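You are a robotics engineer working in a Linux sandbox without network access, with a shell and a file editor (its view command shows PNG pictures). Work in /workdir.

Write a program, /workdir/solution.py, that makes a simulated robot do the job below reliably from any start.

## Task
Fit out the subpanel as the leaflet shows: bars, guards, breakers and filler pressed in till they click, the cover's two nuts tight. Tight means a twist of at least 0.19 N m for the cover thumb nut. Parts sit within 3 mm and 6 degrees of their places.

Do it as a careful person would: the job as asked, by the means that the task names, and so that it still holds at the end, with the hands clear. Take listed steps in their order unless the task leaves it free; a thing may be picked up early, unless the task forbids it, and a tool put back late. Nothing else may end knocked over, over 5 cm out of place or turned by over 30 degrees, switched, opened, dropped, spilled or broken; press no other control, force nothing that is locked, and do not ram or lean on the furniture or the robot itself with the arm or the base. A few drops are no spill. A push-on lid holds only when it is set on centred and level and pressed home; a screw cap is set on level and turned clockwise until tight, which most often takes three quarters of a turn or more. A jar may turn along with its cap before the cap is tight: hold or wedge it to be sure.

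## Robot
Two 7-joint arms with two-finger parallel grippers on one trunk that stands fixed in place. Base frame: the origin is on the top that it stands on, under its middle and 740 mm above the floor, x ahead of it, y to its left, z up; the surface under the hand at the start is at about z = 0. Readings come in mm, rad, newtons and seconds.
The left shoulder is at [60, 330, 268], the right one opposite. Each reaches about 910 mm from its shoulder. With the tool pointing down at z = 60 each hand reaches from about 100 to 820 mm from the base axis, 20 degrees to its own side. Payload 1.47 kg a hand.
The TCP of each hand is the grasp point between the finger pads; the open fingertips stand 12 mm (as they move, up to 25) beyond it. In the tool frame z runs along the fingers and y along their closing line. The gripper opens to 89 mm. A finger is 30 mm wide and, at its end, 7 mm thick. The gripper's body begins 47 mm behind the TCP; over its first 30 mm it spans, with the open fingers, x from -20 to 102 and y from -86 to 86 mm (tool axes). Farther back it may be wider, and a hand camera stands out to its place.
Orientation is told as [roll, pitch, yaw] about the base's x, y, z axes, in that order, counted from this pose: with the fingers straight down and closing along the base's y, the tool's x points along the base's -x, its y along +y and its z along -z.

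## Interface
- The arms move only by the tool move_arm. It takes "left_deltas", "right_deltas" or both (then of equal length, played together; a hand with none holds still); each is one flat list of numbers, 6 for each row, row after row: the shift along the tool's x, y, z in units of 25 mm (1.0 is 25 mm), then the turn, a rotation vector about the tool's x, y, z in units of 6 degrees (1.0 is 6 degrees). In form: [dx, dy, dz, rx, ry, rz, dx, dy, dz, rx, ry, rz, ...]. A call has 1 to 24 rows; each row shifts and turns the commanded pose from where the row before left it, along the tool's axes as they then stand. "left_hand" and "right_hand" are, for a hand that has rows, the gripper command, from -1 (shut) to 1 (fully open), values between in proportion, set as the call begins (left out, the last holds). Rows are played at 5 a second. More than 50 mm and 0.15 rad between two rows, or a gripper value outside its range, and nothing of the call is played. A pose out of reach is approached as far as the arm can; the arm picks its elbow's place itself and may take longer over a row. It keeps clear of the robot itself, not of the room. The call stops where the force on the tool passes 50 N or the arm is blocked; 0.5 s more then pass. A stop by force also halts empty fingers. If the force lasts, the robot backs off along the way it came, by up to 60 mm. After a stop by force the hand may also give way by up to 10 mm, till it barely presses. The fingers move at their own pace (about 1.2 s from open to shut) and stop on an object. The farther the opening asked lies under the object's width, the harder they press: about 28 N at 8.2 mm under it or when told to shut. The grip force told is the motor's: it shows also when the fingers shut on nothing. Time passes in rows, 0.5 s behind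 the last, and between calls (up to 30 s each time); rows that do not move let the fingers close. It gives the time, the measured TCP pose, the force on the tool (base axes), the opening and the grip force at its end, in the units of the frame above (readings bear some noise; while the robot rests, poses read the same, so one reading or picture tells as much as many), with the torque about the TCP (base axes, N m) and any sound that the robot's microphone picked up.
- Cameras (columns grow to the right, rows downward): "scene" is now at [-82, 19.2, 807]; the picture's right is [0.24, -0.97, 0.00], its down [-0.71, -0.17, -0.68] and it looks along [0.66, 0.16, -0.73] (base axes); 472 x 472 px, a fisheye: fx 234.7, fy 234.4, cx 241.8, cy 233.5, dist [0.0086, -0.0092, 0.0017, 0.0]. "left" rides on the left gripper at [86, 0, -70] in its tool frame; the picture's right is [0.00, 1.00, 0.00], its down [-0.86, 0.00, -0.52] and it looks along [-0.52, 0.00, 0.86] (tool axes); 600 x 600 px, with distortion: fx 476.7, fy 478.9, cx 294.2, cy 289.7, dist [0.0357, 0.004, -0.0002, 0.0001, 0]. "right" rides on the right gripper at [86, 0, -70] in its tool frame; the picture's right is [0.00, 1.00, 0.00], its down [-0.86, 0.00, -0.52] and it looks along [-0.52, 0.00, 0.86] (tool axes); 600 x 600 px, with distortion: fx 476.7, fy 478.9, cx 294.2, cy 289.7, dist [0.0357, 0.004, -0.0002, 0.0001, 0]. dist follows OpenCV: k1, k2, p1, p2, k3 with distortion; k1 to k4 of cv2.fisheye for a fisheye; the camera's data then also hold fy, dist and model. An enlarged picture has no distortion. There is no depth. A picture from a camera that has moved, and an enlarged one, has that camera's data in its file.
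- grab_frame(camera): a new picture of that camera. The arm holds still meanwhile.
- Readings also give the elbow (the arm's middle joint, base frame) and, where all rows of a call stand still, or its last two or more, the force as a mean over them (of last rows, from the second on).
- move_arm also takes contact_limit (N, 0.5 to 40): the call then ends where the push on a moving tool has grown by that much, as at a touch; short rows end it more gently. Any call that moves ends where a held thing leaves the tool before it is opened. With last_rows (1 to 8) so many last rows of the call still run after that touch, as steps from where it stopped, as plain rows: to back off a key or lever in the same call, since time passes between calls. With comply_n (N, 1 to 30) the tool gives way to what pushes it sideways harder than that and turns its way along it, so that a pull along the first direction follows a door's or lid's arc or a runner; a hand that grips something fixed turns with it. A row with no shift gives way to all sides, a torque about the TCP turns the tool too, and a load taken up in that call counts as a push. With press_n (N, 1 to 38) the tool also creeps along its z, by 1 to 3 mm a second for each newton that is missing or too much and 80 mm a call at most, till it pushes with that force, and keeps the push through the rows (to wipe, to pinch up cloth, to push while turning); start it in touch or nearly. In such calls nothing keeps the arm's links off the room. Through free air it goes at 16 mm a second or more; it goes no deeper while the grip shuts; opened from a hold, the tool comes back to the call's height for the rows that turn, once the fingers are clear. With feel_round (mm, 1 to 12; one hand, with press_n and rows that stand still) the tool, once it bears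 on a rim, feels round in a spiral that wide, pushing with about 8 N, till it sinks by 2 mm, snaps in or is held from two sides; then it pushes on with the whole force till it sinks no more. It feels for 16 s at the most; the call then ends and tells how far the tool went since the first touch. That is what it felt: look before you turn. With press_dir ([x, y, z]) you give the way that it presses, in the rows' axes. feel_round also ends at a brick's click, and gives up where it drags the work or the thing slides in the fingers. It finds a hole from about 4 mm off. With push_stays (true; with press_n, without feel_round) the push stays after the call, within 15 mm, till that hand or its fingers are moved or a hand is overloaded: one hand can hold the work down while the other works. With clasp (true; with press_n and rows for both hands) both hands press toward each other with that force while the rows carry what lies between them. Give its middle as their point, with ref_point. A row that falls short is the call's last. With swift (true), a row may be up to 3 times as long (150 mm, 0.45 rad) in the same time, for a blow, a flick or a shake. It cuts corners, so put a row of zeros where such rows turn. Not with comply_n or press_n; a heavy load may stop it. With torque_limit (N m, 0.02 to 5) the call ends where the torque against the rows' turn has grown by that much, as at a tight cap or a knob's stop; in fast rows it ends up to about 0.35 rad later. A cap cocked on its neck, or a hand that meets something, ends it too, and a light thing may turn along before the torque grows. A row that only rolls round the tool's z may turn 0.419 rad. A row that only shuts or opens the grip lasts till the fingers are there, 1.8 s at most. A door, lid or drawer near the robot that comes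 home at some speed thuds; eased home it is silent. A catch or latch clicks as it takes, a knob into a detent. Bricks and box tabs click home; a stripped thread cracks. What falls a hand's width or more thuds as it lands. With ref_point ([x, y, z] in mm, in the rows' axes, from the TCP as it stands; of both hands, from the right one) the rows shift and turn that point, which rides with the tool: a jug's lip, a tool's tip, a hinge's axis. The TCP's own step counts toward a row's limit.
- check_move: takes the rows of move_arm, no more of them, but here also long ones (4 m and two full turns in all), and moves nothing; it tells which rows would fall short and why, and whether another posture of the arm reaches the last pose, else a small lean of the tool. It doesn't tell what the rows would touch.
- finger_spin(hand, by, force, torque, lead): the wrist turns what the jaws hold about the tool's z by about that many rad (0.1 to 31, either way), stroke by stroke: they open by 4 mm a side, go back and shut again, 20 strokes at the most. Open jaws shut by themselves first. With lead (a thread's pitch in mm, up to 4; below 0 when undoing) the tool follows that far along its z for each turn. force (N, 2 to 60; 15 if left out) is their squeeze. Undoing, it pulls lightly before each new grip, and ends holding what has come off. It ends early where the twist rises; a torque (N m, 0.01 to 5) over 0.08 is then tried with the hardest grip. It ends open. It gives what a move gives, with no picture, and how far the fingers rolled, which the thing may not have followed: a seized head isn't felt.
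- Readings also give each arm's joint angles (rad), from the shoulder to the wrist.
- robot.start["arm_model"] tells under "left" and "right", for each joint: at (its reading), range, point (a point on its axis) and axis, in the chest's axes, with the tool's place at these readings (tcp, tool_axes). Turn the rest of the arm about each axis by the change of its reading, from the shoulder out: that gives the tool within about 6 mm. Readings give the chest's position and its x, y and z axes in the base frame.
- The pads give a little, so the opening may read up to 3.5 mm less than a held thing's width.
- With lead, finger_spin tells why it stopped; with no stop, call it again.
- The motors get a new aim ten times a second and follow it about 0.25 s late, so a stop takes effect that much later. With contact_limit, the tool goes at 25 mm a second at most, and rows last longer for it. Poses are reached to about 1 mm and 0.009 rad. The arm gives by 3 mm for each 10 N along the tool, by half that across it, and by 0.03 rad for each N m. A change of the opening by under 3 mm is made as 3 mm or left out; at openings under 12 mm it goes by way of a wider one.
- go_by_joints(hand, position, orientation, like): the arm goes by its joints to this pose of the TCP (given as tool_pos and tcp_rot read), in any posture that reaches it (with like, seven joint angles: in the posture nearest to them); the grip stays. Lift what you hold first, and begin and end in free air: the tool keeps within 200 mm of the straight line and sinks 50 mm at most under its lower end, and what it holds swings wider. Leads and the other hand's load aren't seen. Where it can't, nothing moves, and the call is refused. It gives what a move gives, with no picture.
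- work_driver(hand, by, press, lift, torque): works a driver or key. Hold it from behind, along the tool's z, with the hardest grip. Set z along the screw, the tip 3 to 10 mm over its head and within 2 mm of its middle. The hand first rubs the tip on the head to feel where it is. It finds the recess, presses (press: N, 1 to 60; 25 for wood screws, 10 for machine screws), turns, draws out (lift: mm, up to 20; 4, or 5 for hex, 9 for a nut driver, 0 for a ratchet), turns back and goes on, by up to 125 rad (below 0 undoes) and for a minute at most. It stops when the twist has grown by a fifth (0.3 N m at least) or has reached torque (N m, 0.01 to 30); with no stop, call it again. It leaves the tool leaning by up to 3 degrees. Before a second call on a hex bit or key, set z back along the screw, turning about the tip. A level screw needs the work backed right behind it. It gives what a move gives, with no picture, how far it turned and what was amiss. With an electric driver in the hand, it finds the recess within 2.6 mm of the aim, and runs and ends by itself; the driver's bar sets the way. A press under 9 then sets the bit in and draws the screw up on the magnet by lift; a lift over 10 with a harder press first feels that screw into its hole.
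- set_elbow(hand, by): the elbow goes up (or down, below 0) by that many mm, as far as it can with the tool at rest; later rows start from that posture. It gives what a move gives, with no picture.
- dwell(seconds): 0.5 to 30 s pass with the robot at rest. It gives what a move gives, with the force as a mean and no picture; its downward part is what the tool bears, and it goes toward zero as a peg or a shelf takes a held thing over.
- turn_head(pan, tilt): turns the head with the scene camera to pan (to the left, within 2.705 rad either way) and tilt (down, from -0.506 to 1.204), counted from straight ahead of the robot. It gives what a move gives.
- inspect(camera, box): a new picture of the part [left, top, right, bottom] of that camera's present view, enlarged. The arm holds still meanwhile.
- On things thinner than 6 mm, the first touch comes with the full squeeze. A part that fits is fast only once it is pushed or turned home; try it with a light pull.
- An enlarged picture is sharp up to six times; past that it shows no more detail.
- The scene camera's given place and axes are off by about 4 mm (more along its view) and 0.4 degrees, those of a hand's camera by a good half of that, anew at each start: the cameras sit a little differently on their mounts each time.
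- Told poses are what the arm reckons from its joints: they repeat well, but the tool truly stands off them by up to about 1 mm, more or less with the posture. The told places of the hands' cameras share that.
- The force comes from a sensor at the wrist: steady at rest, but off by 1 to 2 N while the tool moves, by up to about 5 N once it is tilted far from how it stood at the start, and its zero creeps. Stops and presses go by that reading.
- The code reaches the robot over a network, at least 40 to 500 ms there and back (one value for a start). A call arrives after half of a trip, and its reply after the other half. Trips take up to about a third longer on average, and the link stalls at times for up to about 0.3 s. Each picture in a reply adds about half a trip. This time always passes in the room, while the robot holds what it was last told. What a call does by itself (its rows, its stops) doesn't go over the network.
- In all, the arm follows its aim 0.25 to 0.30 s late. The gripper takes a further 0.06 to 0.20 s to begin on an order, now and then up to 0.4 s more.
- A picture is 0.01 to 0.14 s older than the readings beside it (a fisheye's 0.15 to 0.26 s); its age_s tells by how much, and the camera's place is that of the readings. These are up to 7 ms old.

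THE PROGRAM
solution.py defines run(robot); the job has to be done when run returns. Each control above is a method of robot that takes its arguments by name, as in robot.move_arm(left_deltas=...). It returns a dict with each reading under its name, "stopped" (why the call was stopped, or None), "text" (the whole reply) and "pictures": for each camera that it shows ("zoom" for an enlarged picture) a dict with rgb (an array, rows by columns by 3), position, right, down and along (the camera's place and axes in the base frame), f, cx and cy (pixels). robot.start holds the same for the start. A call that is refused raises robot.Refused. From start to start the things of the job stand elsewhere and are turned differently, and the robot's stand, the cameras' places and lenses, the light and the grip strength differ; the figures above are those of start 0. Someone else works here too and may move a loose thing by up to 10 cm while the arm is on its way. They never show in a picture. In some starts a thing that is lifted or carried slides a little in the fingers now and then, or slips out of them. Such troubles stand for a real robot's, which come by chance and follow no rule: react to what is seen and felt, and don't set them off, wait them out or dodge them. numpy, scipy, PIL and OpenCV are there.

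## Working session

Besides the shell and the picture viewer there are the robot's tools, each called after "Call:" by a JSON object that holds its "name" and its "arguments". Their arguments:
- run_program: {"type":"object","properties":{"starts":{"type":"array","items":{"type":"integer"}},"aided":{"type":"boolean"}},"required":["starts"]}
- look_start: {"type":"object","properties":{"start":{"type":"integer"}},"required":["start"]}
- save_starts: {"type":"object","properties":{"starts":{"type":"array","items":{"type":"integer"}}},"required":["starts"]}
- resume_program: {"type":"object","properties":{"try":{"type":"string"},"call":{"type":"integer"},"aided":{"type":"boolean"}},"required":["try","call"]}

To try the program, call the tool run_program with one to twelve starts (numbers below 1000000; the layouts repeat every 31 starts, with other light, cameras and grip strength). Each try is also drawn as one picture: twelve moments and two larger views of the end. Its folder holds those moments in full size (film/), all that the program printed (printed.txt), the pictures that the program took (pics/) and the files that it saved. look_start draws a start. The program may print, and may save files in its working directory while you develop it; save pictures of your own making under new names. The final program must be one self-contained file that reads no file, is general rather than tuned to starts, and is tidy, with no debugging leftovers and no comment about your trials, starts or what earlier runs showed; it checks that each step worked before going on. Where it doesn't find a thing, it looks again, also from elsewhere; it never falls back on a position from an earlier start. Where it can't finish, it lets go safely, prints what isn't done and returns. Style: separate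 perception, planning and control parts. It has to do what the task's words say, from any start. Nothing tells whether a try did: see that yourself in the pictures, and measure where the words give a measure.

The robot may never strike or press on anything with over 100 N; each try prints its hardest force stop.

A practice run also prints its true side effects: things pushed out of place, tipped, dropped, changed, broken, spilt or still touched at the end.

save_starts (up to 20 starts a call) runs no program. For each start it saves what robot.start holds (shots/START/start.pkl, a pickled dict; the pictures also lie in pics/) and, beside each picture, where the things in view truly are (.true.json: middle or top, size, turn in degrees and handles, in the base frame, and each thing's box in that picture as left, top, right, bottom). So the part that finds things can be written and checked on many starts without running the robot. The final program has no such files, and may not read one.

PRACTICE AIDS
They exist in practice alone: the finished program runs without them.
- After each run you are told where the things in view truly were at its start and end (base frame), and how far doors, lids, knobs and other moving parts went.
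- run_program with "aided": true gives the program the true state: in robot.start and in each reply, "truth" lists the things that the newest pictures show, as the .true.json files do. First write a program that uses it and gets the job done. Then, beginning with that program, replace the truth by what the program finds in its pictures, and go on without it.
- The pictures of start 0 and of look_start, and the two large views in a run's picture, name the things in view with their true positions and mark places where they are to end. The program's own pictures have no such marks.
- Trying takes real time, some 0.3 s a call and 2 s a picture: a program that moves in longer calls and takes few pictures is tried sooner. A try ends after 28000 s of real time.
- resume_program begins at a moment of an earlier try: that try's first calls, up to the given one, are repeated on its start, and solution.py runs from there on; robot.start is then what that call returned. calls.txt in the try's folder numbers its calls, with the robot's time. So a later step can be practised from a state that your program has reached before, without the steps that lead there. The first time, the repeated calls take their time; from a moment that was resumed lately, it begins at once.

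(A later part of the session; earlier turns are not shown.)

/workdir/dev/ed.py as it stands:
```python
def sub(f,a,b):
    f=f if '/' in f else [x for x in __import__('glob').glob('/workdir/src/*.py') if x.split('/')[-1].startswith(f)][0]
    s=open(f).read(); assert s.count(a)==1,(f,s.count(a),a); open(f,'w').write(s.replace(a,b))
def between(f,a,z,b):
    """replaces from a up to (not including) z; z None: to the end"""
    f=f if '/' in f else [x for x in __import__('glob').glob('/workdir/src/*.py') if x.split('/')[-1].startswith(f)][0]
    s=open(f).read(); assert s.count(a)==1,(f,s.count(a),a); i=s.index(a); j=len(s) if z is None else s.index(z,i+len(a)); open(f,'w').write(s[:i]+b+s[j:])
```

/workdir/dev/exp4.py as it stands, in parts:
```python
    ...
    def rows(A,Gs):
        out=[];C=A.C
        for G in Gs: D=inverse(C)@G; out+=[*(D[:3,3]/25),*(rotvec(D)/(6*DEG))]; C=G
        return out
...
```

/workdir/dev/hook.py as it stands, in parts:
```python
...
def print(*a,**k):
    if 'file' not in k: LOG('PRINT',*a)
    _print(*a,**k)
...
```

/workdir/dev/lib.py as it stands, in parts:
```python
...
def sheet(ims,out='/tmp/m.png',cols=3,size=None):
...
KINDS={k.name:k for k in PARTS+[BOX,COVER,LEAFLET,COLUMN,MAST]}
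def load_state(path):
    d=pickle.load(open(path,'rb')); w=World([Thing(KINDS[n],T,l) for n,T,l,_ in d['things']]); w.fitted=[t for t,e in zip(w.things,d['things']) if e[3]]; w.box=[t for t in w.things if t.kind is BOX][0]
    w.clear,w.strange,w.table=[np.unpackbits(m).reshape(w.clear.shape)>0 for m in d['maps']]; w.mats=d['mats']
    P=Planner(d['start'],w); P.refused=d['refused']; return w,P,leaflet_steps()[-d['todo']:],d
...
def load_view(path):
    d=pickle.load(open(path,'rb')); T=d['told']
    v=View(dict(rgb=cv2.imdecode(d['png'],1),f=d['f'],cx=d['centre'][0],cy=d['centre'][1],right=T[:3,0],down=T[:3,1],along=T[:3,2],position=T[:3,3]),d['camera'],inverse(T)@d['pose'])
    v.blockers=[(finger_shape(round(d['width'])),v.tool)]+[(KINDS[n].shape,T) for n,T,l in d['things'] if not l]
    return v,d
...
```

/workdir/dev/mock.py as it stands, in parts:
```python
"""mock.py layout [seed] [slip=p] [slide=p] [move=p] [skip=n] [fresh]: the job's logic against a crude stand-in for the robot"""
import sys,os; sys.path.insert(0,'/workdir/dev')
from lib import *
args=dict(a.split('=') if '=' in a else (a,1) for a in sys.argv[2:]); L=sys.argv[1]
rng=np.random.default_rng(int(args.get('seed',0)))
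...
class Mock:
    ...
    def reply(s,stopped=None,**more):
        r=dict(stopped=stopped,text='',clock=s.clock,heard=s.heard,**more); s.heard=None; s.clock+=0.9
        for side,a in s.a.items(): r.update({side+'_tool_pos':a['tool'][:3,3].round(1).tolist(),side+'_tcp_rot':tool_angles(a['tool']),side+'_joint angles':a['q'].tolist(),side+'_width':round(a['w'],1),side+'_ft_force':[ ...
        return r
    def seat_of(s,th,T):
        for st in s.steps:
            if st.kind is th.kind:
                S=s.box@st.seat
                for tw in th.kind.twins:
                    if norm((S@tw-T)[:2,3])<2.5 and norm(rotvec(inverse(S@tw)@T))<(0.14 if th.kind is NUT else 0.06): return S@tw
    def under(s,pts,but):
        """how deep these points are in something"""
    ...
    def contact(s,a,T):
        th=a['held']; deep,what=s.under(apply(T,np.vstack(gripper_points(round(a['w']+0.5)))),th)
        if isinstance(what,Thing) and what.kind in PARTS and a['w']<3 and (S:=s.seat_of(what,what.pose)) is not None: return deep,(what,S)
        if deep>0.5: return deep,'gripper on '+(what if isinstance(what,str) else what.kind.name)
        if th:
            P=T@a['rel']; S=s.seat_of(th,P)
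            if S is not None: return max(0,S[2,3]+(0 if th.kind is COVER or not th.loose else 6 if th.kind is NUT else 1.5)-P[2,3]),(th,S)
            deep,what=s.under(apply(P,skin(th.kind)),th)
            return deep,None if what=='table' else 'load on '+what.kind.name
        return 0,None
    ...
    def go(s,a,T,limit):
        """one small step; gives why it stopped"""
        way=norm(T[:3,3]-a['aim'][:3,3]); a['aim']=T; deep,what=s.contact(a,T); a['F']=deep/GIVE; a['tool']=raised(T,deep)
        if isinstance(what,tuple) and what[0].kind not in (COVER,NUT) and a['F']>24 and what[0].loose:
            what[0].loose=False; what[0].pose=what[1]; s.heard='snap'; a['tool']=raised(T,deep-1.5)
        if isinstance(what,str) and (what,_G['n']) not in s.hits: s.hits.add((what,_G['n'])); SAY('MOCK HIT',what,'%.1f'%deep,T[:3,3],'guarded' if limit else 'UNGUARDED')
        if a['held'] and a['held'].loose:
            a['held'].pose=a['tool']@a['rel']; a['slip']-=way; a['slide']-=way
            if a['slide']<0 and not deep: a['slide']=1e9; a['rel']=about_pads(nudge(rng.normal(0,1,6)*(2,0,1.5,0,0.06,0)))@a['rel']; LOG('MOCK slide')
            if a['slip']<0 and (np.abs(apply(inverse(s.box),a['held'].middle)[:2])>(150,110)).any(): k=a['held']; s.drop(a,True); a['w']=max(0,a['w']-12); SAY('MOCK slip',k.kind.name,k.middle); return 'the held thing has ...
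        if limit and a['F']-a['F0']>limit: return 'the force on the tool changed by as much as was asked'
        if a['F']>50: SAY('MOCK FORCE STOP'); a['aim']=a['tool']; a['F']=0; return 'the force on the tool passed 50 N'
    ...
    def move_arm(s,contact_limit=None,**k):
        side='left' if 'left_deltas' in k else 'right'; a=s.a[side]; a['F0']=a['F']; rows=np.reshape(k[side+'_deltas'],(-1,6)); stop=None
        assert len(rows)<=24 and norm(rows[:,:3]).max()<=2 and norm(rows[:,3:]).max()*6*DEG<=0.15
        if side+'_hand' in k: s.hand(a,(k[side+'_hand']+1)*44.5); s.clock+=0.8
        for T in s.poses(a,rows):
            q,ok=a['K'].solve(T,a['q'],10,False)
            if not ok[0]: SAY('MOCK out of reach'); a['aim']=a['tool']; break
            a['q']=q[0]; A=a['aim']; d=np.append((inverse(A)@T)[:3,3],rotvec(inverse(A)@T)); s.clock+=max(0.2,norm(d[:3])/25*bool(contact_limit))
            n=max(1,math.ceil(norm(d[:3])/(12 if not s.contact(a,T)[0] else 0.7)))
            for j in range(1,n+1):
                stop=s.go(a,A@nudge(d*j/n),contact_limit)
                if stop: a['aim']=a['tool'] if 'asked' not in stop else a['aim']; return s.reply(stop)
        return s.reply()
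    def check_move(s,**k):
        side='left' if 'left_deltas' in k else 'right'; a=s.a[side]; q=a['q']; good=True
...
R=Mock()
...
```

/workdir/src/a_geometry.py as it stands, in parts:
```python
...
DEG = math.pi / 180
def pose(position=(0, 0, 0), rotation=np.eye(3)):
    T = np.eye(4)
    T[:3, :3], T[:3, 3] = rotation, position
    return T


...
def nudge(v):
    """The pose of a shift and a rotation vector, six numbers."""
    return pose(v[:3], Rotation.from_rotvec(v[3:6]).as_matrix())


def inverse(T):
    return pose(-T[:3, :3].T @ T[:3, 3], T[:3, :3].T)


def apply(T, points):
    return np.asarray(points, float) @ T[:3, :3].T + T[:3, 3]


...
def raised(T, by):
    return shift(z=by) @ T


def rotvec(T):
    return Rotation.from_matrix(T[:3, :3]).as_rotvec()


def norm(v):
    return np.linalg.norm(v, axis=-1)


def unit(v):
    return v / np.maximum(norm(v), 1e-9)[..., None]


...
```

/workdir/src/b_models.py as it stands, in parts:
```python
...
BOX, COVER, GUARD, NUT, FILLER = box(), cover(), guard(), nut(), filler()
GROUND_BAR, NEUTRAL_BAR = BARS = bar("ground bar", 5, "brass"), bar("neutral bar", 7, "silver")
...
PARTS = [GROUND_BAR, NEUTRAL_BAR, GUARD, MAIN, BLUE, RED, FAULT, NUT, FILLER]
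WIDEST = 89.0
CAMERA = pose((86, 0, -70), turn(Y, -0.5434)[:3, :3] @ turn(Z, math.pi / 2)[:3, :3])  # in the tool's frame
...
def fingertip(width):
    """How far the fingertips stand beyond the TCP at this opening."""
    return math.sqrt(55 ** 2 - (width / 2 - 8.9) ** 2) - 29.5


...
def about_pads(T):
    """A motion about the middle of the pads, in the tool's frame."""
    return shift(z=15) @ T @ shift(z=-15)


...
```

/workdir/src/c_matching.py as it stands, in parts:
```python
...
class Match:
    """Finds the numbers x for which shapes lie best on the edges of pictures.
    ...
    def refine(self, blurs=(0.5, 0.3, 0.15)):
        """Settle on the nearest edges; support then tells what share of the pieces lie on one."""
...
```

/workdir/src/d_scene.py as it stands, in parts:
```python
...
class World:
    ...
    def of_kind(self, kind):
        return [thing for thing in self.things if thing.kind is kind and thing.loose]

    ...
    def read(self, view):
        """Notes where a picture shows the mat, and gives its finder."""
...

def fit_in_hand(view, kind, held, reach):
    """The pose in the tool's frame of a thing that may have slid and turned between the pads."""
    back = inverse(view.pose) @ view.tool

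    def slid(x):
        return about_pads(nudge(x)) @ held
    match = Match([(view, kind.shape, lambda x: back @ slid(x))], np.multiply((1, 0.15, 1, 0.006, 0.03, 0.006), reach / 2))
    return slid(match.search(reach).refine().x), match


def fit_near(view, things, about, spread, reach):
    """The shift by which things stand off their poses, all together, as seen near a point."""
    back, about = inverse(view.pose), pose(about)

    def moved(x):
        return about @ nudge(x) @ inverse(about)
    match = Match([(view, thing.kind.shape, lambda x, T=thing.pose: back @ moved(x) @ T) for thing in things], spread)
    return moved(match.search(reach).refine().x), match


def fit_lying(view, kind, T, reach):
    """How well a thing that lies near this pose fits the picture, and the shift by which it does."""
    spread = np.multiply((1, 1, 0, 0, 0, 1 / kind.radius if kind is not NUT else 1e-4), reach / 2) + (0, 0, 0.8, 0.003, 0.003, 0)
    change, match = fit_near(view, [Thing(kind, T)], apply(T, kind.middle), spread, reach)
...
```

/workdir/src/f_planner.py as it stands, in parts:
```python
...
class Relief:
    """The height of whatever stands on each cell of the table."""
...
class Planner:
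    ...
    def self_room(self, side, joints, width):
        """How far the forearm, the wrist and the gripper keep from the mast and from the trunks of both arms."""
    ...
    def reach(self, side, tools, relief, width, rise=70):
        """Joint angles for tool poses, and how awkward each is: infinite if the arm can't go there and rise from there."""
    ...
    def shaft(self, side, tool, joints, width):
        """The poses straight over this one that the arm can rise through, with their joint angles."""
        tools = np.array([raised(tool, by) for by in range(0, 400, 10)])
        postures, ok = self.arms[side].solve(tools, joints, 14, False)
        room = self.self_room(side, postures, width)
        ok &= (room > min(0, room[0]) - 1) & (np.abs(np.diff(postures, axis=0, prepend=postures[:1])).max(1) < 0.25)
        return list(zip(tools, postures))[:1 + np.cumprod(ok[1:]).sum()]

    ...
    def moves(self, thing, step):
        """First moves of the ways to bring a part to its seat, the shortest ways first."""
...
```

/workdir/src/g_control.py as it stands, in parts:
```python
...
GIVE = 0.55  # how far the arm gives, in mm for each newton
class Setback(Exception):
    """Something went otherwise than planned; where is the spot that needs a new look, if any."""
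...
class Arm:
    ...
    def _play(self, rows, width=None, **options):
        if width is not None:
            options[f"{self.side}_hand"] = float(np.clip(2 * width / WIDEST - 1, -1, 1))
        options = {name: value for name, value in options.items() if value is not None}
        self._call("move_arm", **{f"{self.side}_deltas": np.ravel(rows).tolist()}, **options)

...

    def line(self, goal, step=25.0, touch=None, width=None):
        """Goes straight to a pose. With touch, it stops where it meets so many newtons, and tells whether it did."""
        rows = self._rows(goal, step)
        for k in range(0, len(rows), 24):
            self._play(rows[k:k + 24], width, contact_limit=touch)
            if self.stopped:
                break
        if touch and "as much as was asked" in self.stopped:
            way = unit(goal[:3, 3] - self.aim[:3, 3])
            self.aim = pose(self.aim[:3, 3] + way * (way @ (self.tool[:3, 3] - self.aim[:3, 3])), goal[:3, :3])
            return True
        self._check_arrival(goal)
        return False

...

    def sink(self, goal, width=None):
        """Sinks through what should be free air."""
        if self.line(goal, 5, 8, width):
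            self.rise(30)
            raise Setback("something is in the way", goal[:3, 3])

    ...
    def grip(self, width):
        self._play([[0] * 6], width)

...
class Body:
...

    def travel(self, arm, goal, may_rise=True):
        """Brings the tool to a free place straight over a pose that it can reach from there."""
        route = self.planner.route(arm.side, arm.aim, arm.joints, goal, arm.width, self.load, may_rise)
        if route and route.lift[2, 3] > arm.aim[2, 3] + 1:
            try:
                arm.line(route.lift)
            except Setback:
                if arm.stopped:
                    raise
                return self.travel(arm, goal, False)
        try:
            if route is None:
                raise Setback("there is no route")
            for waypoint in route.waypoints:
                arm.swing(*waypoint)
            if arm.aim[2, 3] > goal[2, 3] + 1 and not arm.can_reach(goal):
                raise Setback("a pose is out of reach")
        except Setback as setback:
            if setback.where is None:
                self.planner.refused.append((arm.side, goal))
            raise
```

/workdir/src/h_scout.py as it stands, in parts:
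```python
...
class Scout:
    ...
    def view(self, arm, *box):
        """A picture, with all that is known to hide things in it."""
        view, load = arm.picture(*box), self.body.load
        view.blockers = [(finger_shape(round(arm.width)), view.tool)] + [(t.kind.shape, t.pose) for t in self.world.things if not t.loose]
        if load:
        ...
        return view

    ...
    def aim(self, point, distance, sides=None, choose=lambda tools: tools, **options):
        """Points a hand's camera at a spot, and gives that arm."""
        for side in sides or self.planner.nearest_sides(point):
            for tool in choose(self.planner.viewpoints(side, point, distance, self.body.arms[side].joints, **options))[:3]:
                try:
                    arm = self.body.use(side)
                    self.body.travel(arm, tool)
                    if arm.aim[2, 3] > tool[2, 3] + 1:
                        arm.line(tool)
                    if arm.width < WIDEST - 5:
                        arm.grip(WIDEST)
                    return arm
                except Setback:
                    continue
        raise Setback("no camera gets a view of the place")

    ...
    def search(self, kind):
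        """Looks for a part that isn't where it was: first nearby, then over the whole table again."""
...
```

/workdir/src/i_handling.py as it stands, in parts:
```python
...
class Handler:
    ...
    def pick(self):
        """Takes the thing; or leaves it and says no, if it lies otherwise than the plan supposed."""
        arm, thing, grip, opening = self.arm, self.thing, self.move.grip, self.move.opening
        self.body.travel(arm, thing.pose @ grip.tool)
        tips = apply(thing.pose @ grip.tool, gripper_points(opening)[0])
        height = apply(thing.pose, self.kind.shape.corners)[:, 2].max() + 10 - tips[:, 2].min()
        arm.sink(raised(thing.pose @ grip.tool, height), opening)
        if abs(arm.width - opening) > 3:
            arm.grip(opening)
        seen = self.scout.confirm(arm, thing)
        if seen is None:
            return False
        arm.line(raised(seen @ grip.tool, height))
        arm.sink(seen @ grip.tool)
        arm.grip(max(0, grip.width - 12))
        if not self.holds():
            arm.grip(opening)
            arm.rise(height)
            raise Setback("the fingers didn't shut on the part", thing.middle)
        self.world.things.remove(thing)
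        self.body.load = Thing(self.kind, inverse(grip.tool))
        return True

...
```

```bash
cd /workdir && pkill -f mock.py; grep -v "contact_limit': 8\|_hand': " /tmp/mock3_0/log.txt | sed 's/  */ /g' | cut -c1-210 | head -60
```

```text
[56 0s 0] STEP ground bar
[60 6s 8] MOVE ground bar left from [476.25 27.02 6.5 ] r1 rest 1 lean -0>-0 w 16/30 to [586.19 404.16 6.5 ]
[76 38s 11] move_arm l {'contact_limit': 3} p [576.7 398.4 27.7] F [0. 0. 3.3] M [0 0 0] w 15.7 the force on the tool changed by as much as was asked
[78 42s 11] STEP ground bar
[80 42s 18] MOVE ground bar left from [584. 396. 6.5] r1 rest 2 lean -7>83 w 16/30 to [592.16 382.19 36. ]
[96 72s 21] move_arm l {'contact_limit': 3} p [578.8 399.8 60.5] F [0. 0. 3.6] M [0 0 0] w 15.7 the force on the tool changed by as much as was asked
[98 75s 21] MISS [-0. 0.04 -2. ] F [0. 0. 0.] 
[98 75s 21] STEP ground bar
[100 75s 24] MOVE ground bar left from [584. 380. 36.] r2 rest 0 lean 60>-30 w 13/27 to [584. 396. 0.]
[101 77s 25] MISS [-0. 0.04 -2. ] F [0. 0. 0.] 
[119 119s 27] move_arm l {'contact_limit': 3} p [586.9 396. 33.3] F [0. 0. 3.4] M [0 0 0] w 12.7 the force on the tool changed by as much as was asked
[121 122s 27] STEP ground bar
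[123 122s 28] MOVE ground bar left from [584. 396. 8.45] r0 final lean 0>0 w 13/27 to [263.01 -74.46 37. ]
[139 153s 31] move_arm l {'contact_limit': 4} p [263. -74.5 70.2] F [0. 0. 4.9] M [0 0 0] w 12.7 the force on the tool changed by as much as was asked
[139 153s 31] TOUCH [-0. -0. 1.74] False
[140 154s 31] move_arm l {} p [262.4 -73.3 70.2] F [ 0. 0. 12.] M [0 0 0] w 12.7 
[143 159s 31] MISS [ 0. 0. -2.7] F [0. 0. 0.] 
[145 162s 31] MISS [-0.01 -0.02 -2.72] F [0. 0. 0.] 
[146 163s 31] move_arm l {'contact_limit': 3} p [263. -74.5 79.3] F [0. 0. 3.2] M [0 0 0] w 0.0 the force on the tool changed by as much as was asked
[147 165s 31] move_arm l {} p [262.2 -73. 79. ] F [ 0. 0. 11.4] M [0 0 0] w 0.0 
[148 166s 31] move_arm l {} p [261.3 -71.1 79.1] F [ 0. 0. 22.3] M [0 0 0] w 0.0 
[149 168s 31] move_arm l {} p [260.6 -69.6 74.8] F [ 0. 0. 23.2] M [0 0 0] w 0.0 {'heard': 'snap'} 
[150 169s 31] move_arm l {} p [260.6 -69.6 77.8] F [0. 0. 8.6] M [0 0 0] w 0.0 
[150 169s 31] MISS [0. 0. 3.] F [0. 0. 8.6] 
[151 170s 31] MISS [ 0. 0. -4.8] F [0. 0. 0.] 
[151 170s 31] STEP neutral bar
[153 170s 40] MOVE neutral bar left from [332.35 186.11 6.5 ] r1 rest 2 lean -7>83 w 16/30 to [544.16 249.81 50. ]
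[168 198s 43] move_arm l {'contact_limit': 3} p [542.5 274.4 53.4] F [0. 0. 3.8] M [0 0 0] w 15.7 the force on the tool changed by as much as was asked
[170 202s 43] MISS [-0.01 -0. -2.2 ] F [0. 0. 0.] 
[170 202s 43] STEP neutral bar
[172 202s 46] MOVE neutral bar left from [536. 252. 50.] r2 rest 2 lean 45>45 w 13/27 to [552. 243.55 50. ]
[173 204s 47] MISS [-0.01 -0. -2.2 ] F [0. 0. 0.] 
[189 238s 49] move_arm l {'contact_limit': 3} p [552.1 267. 73.3] F [0. 0. 3.9] M [0 0 0] w 12.7 the force on the tool changed by as much as was asked
[191 242s 49] MISS [ 0.04 -0.05 -2.1 ] F [0. 0. 0.] 
[191 242s 49] STEP neutral bar
[193 242s 49] MOVE neutral bar left from [552. 252. 50.] r2 final lean 90>0 w 13/27 to [395.3 20.14 37. ]
[194 243s 50] MISS [ 0.04 -0.05 -2.1 ] F [0. 0. 0.] 
[209 275s 52] move_arm l {'contact_limit': 4} p [395.2 0.1 70.2] F [0. 0. 4.1] M [0 0 0] w 12.7 the force on the tool changed by as much as was asked
[209 275s 52] TOUCH [0.02 0.02 1.7 ] False
[210 275s 52] MOCK HIT gripper on box 0.8 [394.23 1.02 64.08] UNGUARDED
[211 276s 52] MOCK HIT gripper on box 1.8 [394.1 1.12 63.01] UNGUARDED
[211 277s 52] move_arm l {} p [394.1 1.1 70.2] F [ 0. 0. 14.] M [0 0 0] w 12.7 
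[211 277s 52] MISS [0. 0. 5.4] F [ 0. 0. 14.] 
[212 277s 52] MOCK HIT gripper on box 0.8 [394.1 1.1 62.48] UNGUARDED
[213 281s 52] MISS [ 0. 0. -7.7] F [0. 0. 0.] 
[216 286s 52] move_arm l {'contact_limit': 3} p [395.3 20.1 79.1] F [0. 0. 3.2] M [0 0 0] w 0.0 the force on the tool changed by as much as was asked
[217 287s 52] move_arm l {} p [394. 21.2 79.2] F [ 0. 0. 12.3] M [0 0 0] w 0.0 
[218 288s 53] move_arm l {} p [392.6 22.5 78.9] F [ 0. 0. 21.4] M [0 0 0] w 0.0 
[219 290s 53] move_arm l {} p [391.3 23.8 75.1] F [ 0. 0. 24.1] M [0 0 0] w 0.0 {'heard': 'snap'} 
[220 291s 53] move_arm l {} p [391.3 23.8 77.6] F [0. 0. 7.7] M [0 0 0] w 0.0 
[220 291s 53] MISS [0. 0. 2.5] F [0. 0. 7.7] 
[221 292s 53] STEP left guard
[223 292s 53] MOVE guard left from [182.5 19. 9.5] r0 final lean 0>0 w 22/36 to [395.03 -69.86 39. ]
[240 318s 57] MOCK HIT load on box 0.2 [399.27 -69.9 69.61] guarded
[240 320s 57] move_arm l {'contact_limit': 4} p [399.3 -69.9 70.1] F [0. 0. 4.1] M [0 0 0] w 21.7 the force on the tool changed by as much as was asked
[240 320s 57] TOUCH [ 0.03 -0.02 5.12] HIGH False
[241 322s 57] MISS [ 0.03 -0. -2.26] F [0. 0. 0.] 
[242 323s 57] MISS [ 0.03 -0.02 -2.24] F [0. 0. 0.] 
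[244 325s 58] MISS [ 0.02 -0. -2.22] F [0. 0. 0.] 
[245 325s 58] MOCK HIT load on box 0.8 [400.08 -69.9 69.12] guarded
```

```bash
cd /workdir && export OMP_NUM_THREADS=1 OPENBLAS_NUM_THREADS=1 && python3 - <<'EOF'
import sys; sys.path.insert(0,'/workdir/dev')
from ed import *
m='/workdir/dev/mock.py'
sub(m,"a['aim']=T; deep,what=s.contact(a,T); a['F']=deep/GIVE; a['tool']=raised(T,deep)\n","""a['aim']=T; out=np.append(unit(T[:2,3]-a['K'].base),0)*0.35
        deep,what=s.contact(a,pose(out*a['F']*GIVE)@T); a['F']=deep/GIVE; a['tool']=pose((out+Z)*deep)@T
""")
sub(m,"s.heard='snap'; a['tool']=raised(T,deep-1.5)","s.heard='snap'; a['tool']=raised(a['tool'],-1.5)")
sub(m,"if stop: a['aim']=a['tool'] if 'asked' not in stop else a['aim']; return s.reply(stop)\n        return s.reply()\n    def check","if stop: a['aim']=a['tool']; r=s.reply(stop); a['F']=0; return r\n        return s.reply()\n    def check")
sub(m,"""        th=a['held']; deep,what=s.under(""","""        th=a['held']
        if th and (S:=s.seat_of(th,P:=T@a['rel'])) is not None and (d:=S[2,3]+(0 if th.kind is COVER or not th.loose else 6 if th.kind is NUT else 1.5)-P[2,3])>0: return d,(th,S)
        deep,what=s.under(""")
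sub(m,"<2.5 and norm(rotvec(","<3 and norm(rotvec(")
sub(m,"            if S is not None: return max(0,S[2,3]+(0 if th.kind is COVER or not th.loose else 6 if th.kind is NUT else 1.5)-P[2,3]),(th,S)\n","            if S is not None: return 0,None\n")
sub(m,"        if isinstance(what,Thing) and what.kind in PARTS and a['w']<3 and (S:=s.seat_of(what,what.pose)) is not None: return deep,(what,S)\n","""        for t in s.things if a['w']<3 else ():
            if t.kind in PARTS and norm((t.middle-T[:3,3])[:2])<8 and (S:=s.seat_of(t,t.pose)) is not None: return max(0,t.pose[2,3]+t.kind.shape.high[2]+fingertip(0)-T[2,3]),(t,S)
""")
EOF
(timeout 500 python3 dev/mock.py 3 > /tmp/m3.txt 2>&1 &) ; timeout 500 python3 dev/mock.py 5 fresh 2>&1 | tail -20; tail -20 /tmp/m3.txt
```

```text
MOCK HIT load on box 8.2 [332.81 220.64 109.51] UNGUARDED
MOCK HIT load on box 8.2 [332.81 220.64 109.51] UNGUARDED
MOCK HIT load on box 0.8 [332.81 220.64 119.51] UNGUARDED
blue breaker in bay 6: a move fell short by 9 mm
blue breaker in bay 6: the part has moved
blue breaker in bay 6: the part isn't in sight
blue breaker in bay 6: the part isn't in sight
blue breaker in bay 6: the part isn't in sight
blue breaker in bay 6: the part isn't in sight
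blue breaker in bay 6: the part isn't in sight
FAILED blue breaker in bay 6 Setback('giving up on the blue breaker in bay 6')
Not done: red breaker in bay 4
Not done: red breaker in bay 5
Not done: ground fault breaker
Not done: cover
Not done: far nut
Not done: near nut
Not done: filler
left 7 failed ['ground bar', 'main breaker', 'blue breaker in bay 6'] calls 842 clock 1744.5132087021718 real 441
MOCK END 5 loose: ['ground fault breaker', 'red breaker', 'ground bar', 'red breaker', 'nut', 'nut', 'filler'] cpu 437
MOCK HIT load on box 8.2 [332.76  35.48 109.59] UNGUARDED
main breaker: a move fell short by 9 mm
main breaker: the part has moved
main breaker: the part isn't in sight
main breaker: the part isn't in sight
main breaker: the part isn't in sight
main breaker: the part isn't in sight
main breaker: the part isn't in sight
FAILED main breaker Setback('giving up on the main breaker')
Not done: blue breaker in bay 3
Not done: blue breaker in bay 6
Not done: red breaker in bay 4
Not done: red breaker in bay 5
Not done: ground fault breaker
Not done: cover
Not done: far nut
Not done: near nut
Not done: filler
left 9 failed ['left guard', 'right guard', 'main breaker'] calls 645 clock 1121.3275493770745 real 262
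MOCK END 3 loose: ['blue breaker', 'nut', 'guard', 'ground fault breaker', 'red breaker', 'red breaker', 'nut', 'blue breaker', 'guard', 'filler'] cpu 259
```

```bash
cd /workdir && grep -v "contact_limit': 8\|_hand': \|MISS" /tmp/mock3_0/log.txt | sed 's/  */ /g' | cut -c1-190 | grep -A14 "STEP left guard" | head -16;  grep -v "contact_limit': 8\|_hand': " /tmp/mock3_0/log.txt | sed 's/  */ /g' | cut -c1-190 | grep -B22 -m1 "fell short"; grep "PRINT\|MOVE" /tmp/mock5_0/log.txt | cut -c1-200 | head -20
```

```text
[221 293s 51] STEP left guard
[223 293s 52] MOVE guard left from [182.5 19. 9.5] r0 final lean 0>0 w 22/36 to [395.03 -69.86 39. ]
[240 318s 56] MOCK HIT load on box 0.2 [399.27 -69.9 69.61] guarded
[240 321s 56] move_arm l {'contact_limit': 4} p [399.8 -70.5 69.5] F [0. 0. 4.1] M [0 0 0] w 21.7 the force on the tool changed by as much as was asked
[240 321s 56] TOUCH [ 0.53 -0.6 4.42] False
[241 321s 56] MOCK HIT load on box 0.8 [399.65 -70.35 69. ] UNGUARDED
[241 322s 56] move_arm l {} p [402.5 -73.7 81.5] F [ 0. 0. 29.5] M [0 0 0] w 21.7 
[242 322s 56] MOCK HIT load on box 3.8 [398.95 -69.53 65.83] UNGUARDED
[242 322s 56] MOCK HIT gripper on box 5.8 [400.25 -71.06 70.86] UNGUARDED
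[243 324s 56] MOCK let go high guard 52.065627896729325
[243 324s 56] MOCK set down on something guard
[247 332s 56] move_arm l {'contact_limit': 3} p [395.5 -70.5 79.9] F [0. 0. 0.] M [0 0 0] w 0.0 
[248 332s 56] MOCK HIT gripper on box 1.2 [394.8 -69.59 76.62] UNGUARDED
[248 334s 56] move_arm l {} p [395. -69.8 77.6] F [0. 0. 7.7] M [0 0 0] w 0.0 
[249 334s 56] MOCK HIT gripper on box 4.8 [393.91 -68.53 72.66] UNGUARDED
--
[54 101s 65] MOVE ground bar left from [146.97 345.49   6.5 ] r1 rest 2 lean 60>-30 w 16/30 to [280.    68.45  36.  ]
[56 101s 70] MOVE ground bar left from [146.97 345.49   6.5 ] r1 rest 2 lean 52>-38 w 16/30 to [280.    68.45  36.  ]
[58 101s 75] MOVE ground bar left from [146.97 345.49   6.5 ] r1 rest 2 lean 38>-52 w 16/30 to [488.    19.55  36.  ]
[60 101s 79] MOVE ground bar left from [146.97 345.49   6.5 ] r1 rest 2 lean -38>52 w 16/30 to [488.    19.55  36.  ]
[68 112s 111] PRINT FAILED ground bar Setback('giving up on the ground bar')
[70 112s 121] MOVE neutral bar left from [573.91 578.72   6.5 ] r1 rest 2 lean -7>83 w 16/30 to [557.98 561.98  50.  ]
[89 149s 131] MOVE neutral bar left from [552. 556.  50.] r2 rest 0 lean 60>-30 w 13/27 to [504. 572.   0.]
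[113 200s 135] MOVE neutral bar left from [504.   572.     8.45] r0 final lean 0>0 w 13/27 to [395.41 319.36  37.  ]
[142 248s 140] MOVE guard left from [200.02 349.76   9.5 ] r0 rest 0 lean 0>0 w 22/36 to [312. 572.   0.]
[166 298s 143] MOVE guard left from [312.  572.    9.5] r0 final lean 0>0 w 22/36 to [395.01 229.36  39.  ]
[195 344s 147] MOVE guard left from [403.18 627.44   9.5 ] r0 final lean 0>0 w 22/36 to [394.81 184.36  39.  ]
[224 391s 153] MOVE guard left from [403.66 627.7    9.5 ] r0 final lean 0>0 w 22/36 to [394.81 184.36  39.  ]
[253 433s 162] MOVE main breaker left from [156.54 657.81  25.  ] r1 rest 0 lean -38>52 w 72/86 to [280. 684.   0.]
[273 470s 165] MOVE main breaker left from [280.  684.   36.5] r0 final lean 0>0 w 9/23 to [329.49 335.85  19.  ]
[303 524s 171] MOVE main breaker left from [280.28 684.72  36.5 ] r0 final lean 0>0 w 9/23 to [329.49 335.85  19.  ]
[524 1054s 305] PRINT FAILED main breaker Setback('giving up on the main breaker')
[526 1054s 308] MOVE blue breaker left from [457.75 340.05  12.  ] r1 rest 1 lean 7>7 w 72/80 to [318.55 639.26  12.  ]
[545 1091s 311] MOVE blue breaker left from [328. 604.  12.] r1 rest 0 lean -23>67 w 72/86 to [504. 572.   0.]
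[565 1126s 315] MOVE blue breaker left from [504.  572.   36.5] r0 final lean 0>0 w 9/23 to [329.32 297.75  19.  ]
[589 1170s 320] MOVE blue breaker left from [535.22 688.52  12.  ] r1 rest 0 lean 52>-38 w 72/86 to [488. 588.   0.]
```

```bash
cd /workdir && export OMP_NUM_THREADS=1 OPENBLAS_NUM_THREADS=1 && python3 - <<'EOF'
import sys; sys.path.insert(0,'/workdir/dev')
from ed import *
m='/workdir/dev/mock.py'
sub(m,"from lib import *\n","exec(open('/workdir/dev/lib.py').read())\n")
EOF
(timeout 100 python3 dev/mock.py 3 skip=2 pics > /tmp/m3.txt 2>&1 &) ; timeout 100 python3 dev/mock.py 5 2>&1 | tail -20;  grep -v "contact_limit': 8\|_hand': \|MISS" /tmp/mock3_0/log.txt | sed 's/  */ /g' | cut -c1-190 | head -12; grep -v "contact_limit': 8\|_hand': \|MISS" /tmp/mock5_0/log.txt | sed 's/  */ /g' | cut -c1-190 | head -22; ls /tmp/mock3_0 | head -20
```

```text
[56 0s 0] STEP left guard
[60 6s 1] MOVE guard left from [182.5 19. 9.5] r0 final lean 0>0 w 22/36 to [395.03 -69.86 39. ]
[64 14s 3] pregrasp guard [-0.12 0.04 0.42 -0. 0. -0.13] sup 0.78 seen 38
[72 26s 4] in hand guard [ 4.46 0. -5.22 0. -2.92 0.01] sup 0.85 seen 25 [0.66 0.16 0.71]
[74 28s 5] in hand guard [-0.58 0.04 1.07 0.03 1.04 0.03] sup 0.83 seen 25 [0.69 0.21 0.73]
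[74 28s 6] box fit [-0.01 -0.01 0.11 0.06 -0.03 0.13] sup 0.58 seen 549
[76 29s 6] MOCK HIT load on box 0.8 [399.16 -69.94 69.16] guarded
[76 32s 6] move_arm l {'contact_limit': 4} p [399.7 -70.5 69.7] F [0. 0. 4.1] M [0 0 0] w 21.7 the force on the tool changed by as much as was asked
[76 32s 6] TOUCH [ 0.54 -0.56 4.49] False
[77 32s 6] MOCK HIT load on box 0.8 [399.54 -70.39 69.13] UNGUARDED
[77 33s 6] move_arm l {} p [399.6 -70.5 69.6] F [0. 0. 7.7] M [0 0 0] w 21.7 
[79 34s 6] MOCK let go high guard 38.3399566745553
[52 0s 0] STEP ground bar
[56 6s 6] MOVE ground bar left from [146.98 345.41 6.5 ] r1 rest 2 lean 60>-30 w 16/30 to [280. 68.45 36. ]
[56 6s 7] PRINT ground bar: there is no route
[56 6s 7] STEP ground bar
[58 6s 12] MOVE ground bar left from [146.98 345.41 6.5 ] r1 rest 2 lean 52>-38 w 16/30 to [288.16 57.81 36. ]
[58 6s 12] PRINT ground bar: there is no route
[58 6s 12] STEP ground bar
[60 6s 18] MOVE ground bar left from [146.98 345.41 6.5 ] r1 rest 2 lean 38>-52 w 16/30 to [490.19 19.84 36. ]
[60 6s 18] PRINT ground bar: there is no route
[60 6s 18] STEP ground bar
[62 6s 23] MOVE ground bar left from [146.98 345.41 6.5 ] r1 rest 2 lean -38>52 w 16/30 to [490.19 19.84 36. ]
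[62 6s 24] PRINT ground bar: there is no route
[62 6s 24] STEP ground bar
[62 6s 25] PRINT ground bar: there is no way to take the part
[65 11s 33] identify 0.64 guard rest 0 [199.7 350.2]
[66 12s 36] identify 0.53 ground bar rest 1 [148.9 346.53]
[66 12s 36] reviewed [146.98 345.41 6.5 ] [('ground fault breaker', 1, array([277.48, 479.73, 12. ])), ('red breaker', 1, array([ 96.5 , 448.24, 12. ])), ('guard', 0, array([199.93, 349.74, 
[66 12s 36] STEP ground bar
[66 12s 37] PRINT ground bar: there is no way to take the part
[69 16s 44] identify 0.63 guard rest 0 [199.73 350.22]
[70 17s 46] identify 0.53 ground bar rest 1 [148.88 346.45]
[70 17s 46] reviewed [146.94 345.4 6.5 ] [('ground fault breaker', 1, array([277.48, 479.73, 12. ])), ('red breaker', 1, array([ 96.48, 448.25, 12. ])), ('guard', 0, array([199.92, 349.76, 9
k0064_pre.pkl
k0072_hand.pkl
k0074_hand.pkl
k0091_pre.pkl
k0098_pre.pkl
k0108_pre.pkl
k0118_pre.pkl
k0128_pre.pkl
k0138_pre.pkl
k0148_pre.pkl
k0155_pre.pkl
k0165_pre.pkl
k0175_pre.pkl
k0185_pre.pkl
k0195_pre.pkl
k0205_pre.pkl
k0215_pre.pkl
k0222_pre.pkl
k0232_hand.pkl
k0244_pre.pkl
```

```bash
cd /workdir && python3 - <<'EOF'
import sys; sys.path.insert(0,'/workdir/dev')
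from lib import *
ims=[cv2.imread('/tmp/mock3_0/'+f)[...,::-1] for f in ('o0072_hand.jpg','o0074_box.jpg')]
sheet(ims,size=600,cols=2)
EOF
```

```text
(no output)
```

View /tmp/m.png

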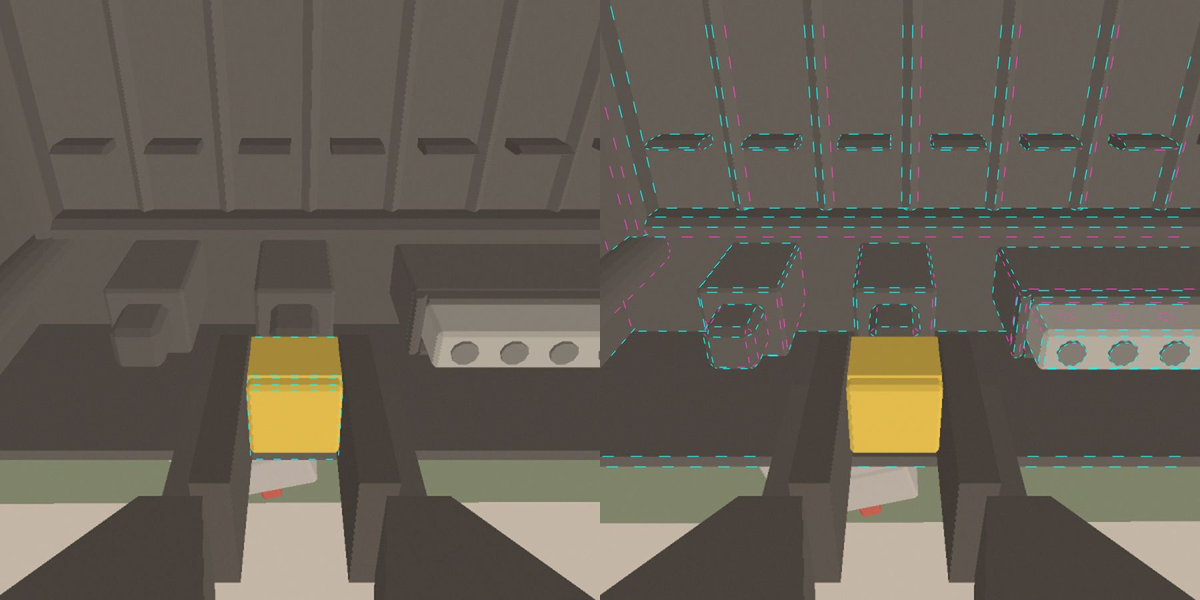

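```bash
cd /workdir && export OMP_NUM_THREADS=1 OPENBLAS_NUM_THREADS=1 && ls runs/*/k*_hand.pkl | wc -l; cat > dev/t_hand.py <<'EOF'
import sys; sys.path.insert(0,'/workdir/dev')
from lib import *
def six(T): return np.append(T[:3,3],rotvec(T)/DEG)
for f in sorted(glob.glob(sys.argv[1])):
    v,d=load_view(f); kind=KINDS[d['kind']]; held=d['held']; v.blockers.append((kind.shape,v.tool@held)); back=inverse(v.pose)@v.tool
    m0=Match([(v,kind.shape,lambda x:back@about_pads(nudge(x))@held)],(0.6,0.3,0.6,0.01,0.02,0.01)).refine((0.8,0.5,0.3,0.15))
    T,m=fit_in_hand(v,kind,held,6)
    print(f[5:22],kind.name[:8],'near',m0.x[[0,2]],'%.1f %.2f'%(m0.x[4]/DEG,m0.support),'search',m.x[[0,2]],'%.1f %.2f'%(m.x[4]/DEG,m.support))
EOF
python3 dev/t_hand.py 'runs/*/k*_hand.pkl' | tail -60
cat > /tmp/t_route.py <<'EOF'
import sys; sys.path.insert(0,'/workdir/dev')
from lib import *
w,P,steps,d=load_state('states/L5.pkl'); th=w.of_kind(GROUND_BAR)[0]; m=next(P.moves(th,steps[0])); goal=th.pose@m.grip.tool
rel=Relief(w); q,c=P.reach('left',goal,rel,90); print(goal,q,c,P.reach('left',goal,rel,30))
sh=P.shaft('left',goal,q[0],90); print(len(sh),sh[-1][1],P.self_room('left',np.array([s[1] for s in sh]),90))
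EOF
python3 /tmp/t_route.py
```

```text
57
019_start3/k0090_ ground b near [ 0.56 -1.08] -0.4 0.76 search [ 1.33 -2.11] 0.4 0.82
019_start34/k0102 main bre near [ 2.29 -1.8 ] -0.0 0.82 search [ 2.41 -1.93] -0.1 0.82
019_start34/k0123 main bre near [ 0.   -1.06] 0.1 0.63 search [ 0.1  -1.21] 0.1 0.64
019_start34/k0146 blue bre near [ 1.38 -0.71] 0.1 0.81 search [ 1.54 -0.86] 0.1 0.82
019_start34/k0164 blue bre near [ 0.09 -1.23] 0.3 0.70 search [ 0.39 -1.61] 0.2 0.71
019_start34/k0190 blue bre near [ 0.82 -0.31] 0.1 0.81 search [ 0.86 -0.35] 0.1 0.81
021_start127/k010 red brea near [ 1.01 -0.  ] -0.3 0.75 search [ 1.06 -0.02] -0.2 0.75
021_start127/k012 red brea near [0.15 0.23] 0.1 0.76 search [0.12 0.26] 0.1 0.77
021_start127/k014 red brea near [ 0.45 -0.01] 0.1 0.68 search [ 0.56 -0.14] 0.1 0.68
021_start127/k016 cover near [0.16 0.43] -4.0 0.36 search [1.98 1.5 ] -11.7 0.80
021_start127/k019 filler near [0.91 0.62] 0.9 0.67 search [0.71 0.88] 1.6 0.69
021_start3/k0092_ ground b near [-0.06 -0.11] 0.3 0.79 search [ 0.01 -0.22] 0.4 0.79
021_start3/k0112_ ground b near [0.8  0.18] -0.3 0.69 search [ 2.13 -1.33] 0.3 0.75
021_start3/k0133_ ground b near [-0.04 -0.85] 0.1 0.54 search [ 0.32 -1.22] 0.1 0.54
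021_start3/k0154_ ground b near [-0.3  -0.83] -0.2 0.57 search [ 0.43 -1.93] 0.4 0.60
021_start34/k0101 main bre near [ 0.64 -0.26] 0.0 0.77 search [ 0.67 -0.29] -0.0 0.77
021_start34/k0124 main bre near [ 0.05 -0.15] -0.1 0.65 search [ 0.08 -0.18] -0.2 0.65
021_start34/k0146 blue bre near [ 0.51 -0.36] -0.0 0.81 search [ 0.57 -0.42] -0.0 0.81
021_start34/k0171 blue bre near [ 0.34 -0.31] -0.3 0.79 search [ 0.39 -0.35] -0.6 0.79
021_start34/k0191 blue bre near [-0.04 -0.01] 0.0 0.80 search [-0.05 -0.01] 0.0 0.80
021_start34/k0215 ground f near [0.99 0.19] 0.1 0.76 search [1.06 0.13] 0.1 0.76
021_start34/k0240 ground f near [0.7  0.05] 0.0 0.79 search [ 0.76 -0.01] 0.0 0.79
021_start34/k0261 ground f near [-0.15 -0.32] -0.1 0.70 search [-0.01 -0.49] -0.1 0.71
021_start96/k0101 neutral  near [ 0.39 -0.52] -0.0 0.75 search [ 0.85 -1.16] 0.3 0.77
021_start96/k0127 neutral  near [0.94 0.53] 0.1 0.70 search [1.53 0.01] 0.4 0.71
021_start96/k0148 neutral  near [0.32 0.39] 0.7 0.77 search [0.3  0.44] 0.7 0.77
021_start96/k0168 guard near [ 0.09 -0.12] -0.4 0.81 search [ 0.92 -1.05] -0.3 0.85
022_start127/k012 cover near [0.36 0.64] -0.1 0.71 search [0.41 0.65] -0.1 0.71
022_start127/k014 nut near [ 0.38 -0.03] -0.8 0.70 search [ 1.34 -1.28] -0.9 0.76
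022_start127/k016 nut near [0.18 0.13] -0.1 0.74 search [ 0.5  -0.46] 1.9 0.76
022_start127/k022 nut near [0.62 0.63] 0.6 0.75 search [0.8  0.42] 1.7 0.77
022_start127/k024 filler near [1.45 0.91] 1.0 0.71 search [1.54 0.83] 1.7 0.70
022_start3/k0091_ ground b near [ 0.26 -0.14] 0.1 0.78 search [ 0.46 -0.4 ] 0.3 0.78
022_start3/k0111_ ground b near [ 0.33 -0.05] -0.1 0.72 search [ 1.13 -0.96] 0.2 0.75
022_start3/k0130_ ground b near [ 0.2 -0.6] 0.5 0.54 search [ 0.73 -0.97] 0.4 0.55
022_start3/k0151_ ground b near [ 0.13 -0.43] -0.1 0.56 search [ 0.89 -1.55] 0.4 0.58
022_start3/k0216_ guard near [0.84 0.37] 0.0 0.79 search [ 1.47 -0.29] 0.1 0.81
022_start34/k0099 main bre near [0.11 0.08] -0.1 0.78 search [0.11 0.08] -0.1 0.78
022_start34/k0120 main bre near [ 0.34 -0.16] 0.1 0.64 search [ 0.38 -0.22] 0.1 0.64
022_start34/k0148 blue bre near [-0.6   0.77] -0.1 0.81 search [-0.67  0.84] -0.1 0.82
022_start34/k0168 blue bre near [-0.27 -0.23] -0.0 0.77 search [-0.24 -0.28] -0.1 0.77
022_start34/k0175 blue bre near [-0.05  0.09] 0.0 0.79 search [-0.08  0.11] 0.0 0.78
022_start34/k0183 blue bre near [ 0.04 -0.06] -0.1 0.79 search [ 0.07 -0.1 ] -0.1 0.79
022_start34/k0213 ground f near [-0.35  0.29] 0.2 0.78 search [-0.38  0.31] 0.2 0.78
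022_start34/k0233 ground f near [-0.22 -0.15] -0.1 0.64 search [-0.33 -0.03] -0.1 0.64
022_start65/k0098 cover near [-0.53 -0.14] 0.8 0.28 search [-1.27  0.1 ] 12.3 0.82
022_start65/k0100 cover near [-0.03 -0.  ] -0.0 0.84 search [-0.04  0.  ] -0.0 0.84
022_start65/k0107 cover near [-0.02 -0.03] 0.5 0.85 search [-0.02 -0.03] 0.5 0.85
022_start65/k0128 nut near [-0.39 -0.41] -0.4 0.72 search [ 0.32 -1.36] -0.2 0.76
022_start65/k0148 nut near [-0.2  -0.31] -0.5 0.75 search [ 0.07 -0.6 ] -0.9 0.79
022_start96/k0098 neutral  near [-0.21 -1.19] -0.1 0.74 search [ 0.41 -2.08] 0.4 0.78
022_start96/k0119 neutral  near [1.04 0.73] 0.0 0.69 search [1.2  0.62] 0.1 0.70
022_start96/k0144 neutral  near [0.9  0.64] -0.1 0.70 search [1.04 0.55] -0.0 0.69
022_start96/k0168 neutral  near [0.96 0.61] 0.1 0.69 search [1.21 0.4 ] 0.2 0.70
022_start96/k0192 neutral  near [0.88 0.53] 0.2 0.69 search [1.22 0.21] 0.3 0.70
022_start96/k0213 guard near [0.8  0.43] -0.1 0.81 search [ 1.31 -0.12] -0.0 0.84
022_start96/k0219 guard near [ 0.02 -0.06] -0.0 0.85 search [ 0.12 -0.18] -0.0 0.85
[[  0.02  -1.     0.03 146.24]
 [ -0.5   -0.03  -0.87 384.7 ]
 [  0.87   0.    -0.5   29.19]
 [  0.     0.     0.     1.  ]] [[0. 0. 0. 0. 0. 0. 0.]] [inf] (array([[ 0.7 , -0.45, -2.11,  2.79, -0.08,  1.15, -2.71]]), array([1.46]))
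1 [ 0.3   2.    0.24  0.01  0.18  2.26 -0.47] [211.77]
```

```bash
cd /workdir && export OMP_NUM_THREADS=1 OPENBLAS_NUM_THREADS=1 && python3 - <<'EOF'
import sys; sys.path.insert(0,'/workdir/dev')
from ed import *
between('d_',"def fit_in_hand(","def fit_near(",'''def fit_in_hand(view, kind, held, reach):
    """The pose in the tool's frame of a thing that may have slid and turned between the pads.

    Its distance from the camera shows poorly, so it is taken to have changed no more than its place across the sight.
    """
    back = inverse(view.pose) @ view.tool
    sight = unit((apply(held, kind.middle) - CAMERA[:3, 3]) * (1, 0, 1))

    def slid(x):
        return about_pads(nudge(np.append(x[:3] @ [np.cross(Y, sight), Y, sight], x[3:]))) @ held

    def fit(depth):
        spread = np.multiply((1, 0.15, 0, 0.006, 0.03, 0.006), reach / 2) + (0, 0, depth, 0, 0, 0)
        return Match([(view, kind.shape, lambda x: back @ slid(x))], spread).search(reach).refine()
    match = fit(0.3)
    if abs(match.x[0]) > 1.2:
        match = fit(abs(match.x[0]) / 2)
    free = fit(reach / 2)
    match = free if free.support > match.support + 0.12 else match
    return slid(match.x), match


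''')
between('g_',"    def travel(self, arm, goal, may_rise=True):","        try:\n            if route is None",'''    def travel(self, arm, goal, width=None, may_rise=True):
        """Brings the tool to a free place straight over a pose that it can reach from there, with the fingers at this opening."""
        route = self.planner.route(arm.side, arm.aim, arm.joints, goal, width or arm.width, self.load, may_rise)
        if route and route.lift[2, 3] > arm.aim[2, 3] + 1:
            try:
                arm.line(route.lift)
            except Setback:
                if arm.stopped:
                    raise
                return self.travel(arm, goal, width, False)
''')
sub('g_',"""                raise Setback("there is no route")
""","""                raise Setback("there is no route")
            if width and abs(width - arm.width) > 3:
                arm.grip(width)
""")
sub('i_',"self.body.travel(arm, thing.pose @ grip.tool)\n","self.body.travel(arm, thing.pose @ grip.tool, opening)\n")
sub('i_',"""height), opening)
        if abs(arm.width - opening) > 3:
            arm.grip(opening)
""","""height))
""")
sub('g_',"def sink(self, goal, width=None):","def sink(self, goal):")
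sub('g_',"self.line(goal, 5, 8, width):","self.line(goal, 5, 8):")
sub('g_',"def line(self, goal, step=25.0, touch=None, width=None):","def line(self, goal, step=25.0, touch=None):")
sub('g_',"self._play(rows[k:k + 24], width, contact_limit=touch)","self._play(rows[k:k + 24], contact_limit=touch)")
sub('h_',"""                    self.body.travel(arm, tool)
                    if arm.aim[2, 3] > tool[2, 3] + 1:
                        arm.line(tool)
                    if arm.width < WIDEST - 5:
                        arm.grip(WIDEST)
""","""                    self.body.travel(arm, tool, WIDEST)
                    if arm.aim[2, 3] > tool[2, 3] + 1:
                        arm.line(tool)
""")
EOF
cat > dev/t_hand.py <<'EOF'
import sys; sys.path.insert(0,'/workdir/dev')
from lib import *
rng=np.random.default_rng(0); R={}
for f in sorted(glob.glob(sys.argv[1])):
    v,d=load_view(f); kind=KINDS[d['kind']]; held=d['held']; v.blockers.append((kind.shape,v.tool@held))
    T,m=fit_in_hand(v,kind,held,6); e=[]
    for k in range(4):
        h=about_pads(nudge(rng.normal(0,1,6)*(2,0,2,0,0.05,0)))@T; v.blockers[-1]=(kind.shape,v.tool@h); T2,m2=fit_in_hand(v,kind,h,6); e.append(norm(apply(T2-T,kind.middle)))
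    R.setdefault(kind.name,[]).append([*(apply(T-held,kind.middle))[[0,2]],m.support,*e])
for k,r in R.items():
    r=np.array(r); print(k,len(r),'mean',r[:,:3].mean(0),'std',r[:,:2].std(0),'recover',np.percentile(r[:,3:],[50,80,100]))
EOF
(timeout 570 python3 dev/mock.py 3 > /tmp/m3.txt 2>&1 &) ; python3 dev/t_hand.py 'runs/02*/k*_hand.pkl'; timeout 450 python3 dev/mock.py 5 2>&1 | tail -20; tail /tmp/m3.txt
```

```text
red breaker 3 mean [0.5  0.16 0.73] std [0.28 0.08] recover [0.4  0.9  2.03]
cover 5 mean [0.41 0.51 0.74] std [0.38 0.52] recover [0.18 1.92 6.47]
filler 2 mean [1.38 0.78 0.7 ] std [0.31 0.14] recover [0.82 1.38 1.52]
ground bar 8 mean [-0.04 -0.17  0.64] std [0.31 0.29] recover [1.08 1.59 2.79]
main breaker 4 mean [ 0.24 -0.07  0.71] std [0.26 0.12] recover [0.11 0.39 0.95]
blue breaker 7 mean [ 0.01 -0.06  0.79] std [0.25 0.25] recover [0.28 0.48 1.86]
ground fault breaker 5 mean [0.14 0.06 0.73] std [0.48 0.23] recover [0.36 0.89 1.77]
neutral bar 8 mean [0.56 0.41 0.71] std [0.52 0.56] recover [0.85 1.58 3.27]
guard 4 mean [0.35 0.26 0.81] std [0.35 0.3 ] recover [0.87 1.48 2.81]
nut 5 mean [0.01 0.15 0.75] std [0.49 0.33] recover [1.82 2.86 3.64]
FAILED blue breaker in bay 6 Setback('giving up on the blue breaker in bay 6')
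Not done: red breaker in bay 4
Not done: red breaker in bay 5
Not done: ground fault breaker
Not done: cover
Not done: far nut
Not done: near nut
Not done: filler
left 7 failed ['main breaker', 'blue breaker in bay 3', 'blue breaker in bay 6'] calls 804 clock 1365.6049471732665 real 328
MOCK END 3 loose: ['nut', 'ground fault breaker', 'red breaker', 'red breaker', 'nut', 'blue breaker', 'filler'] cpu 324
```

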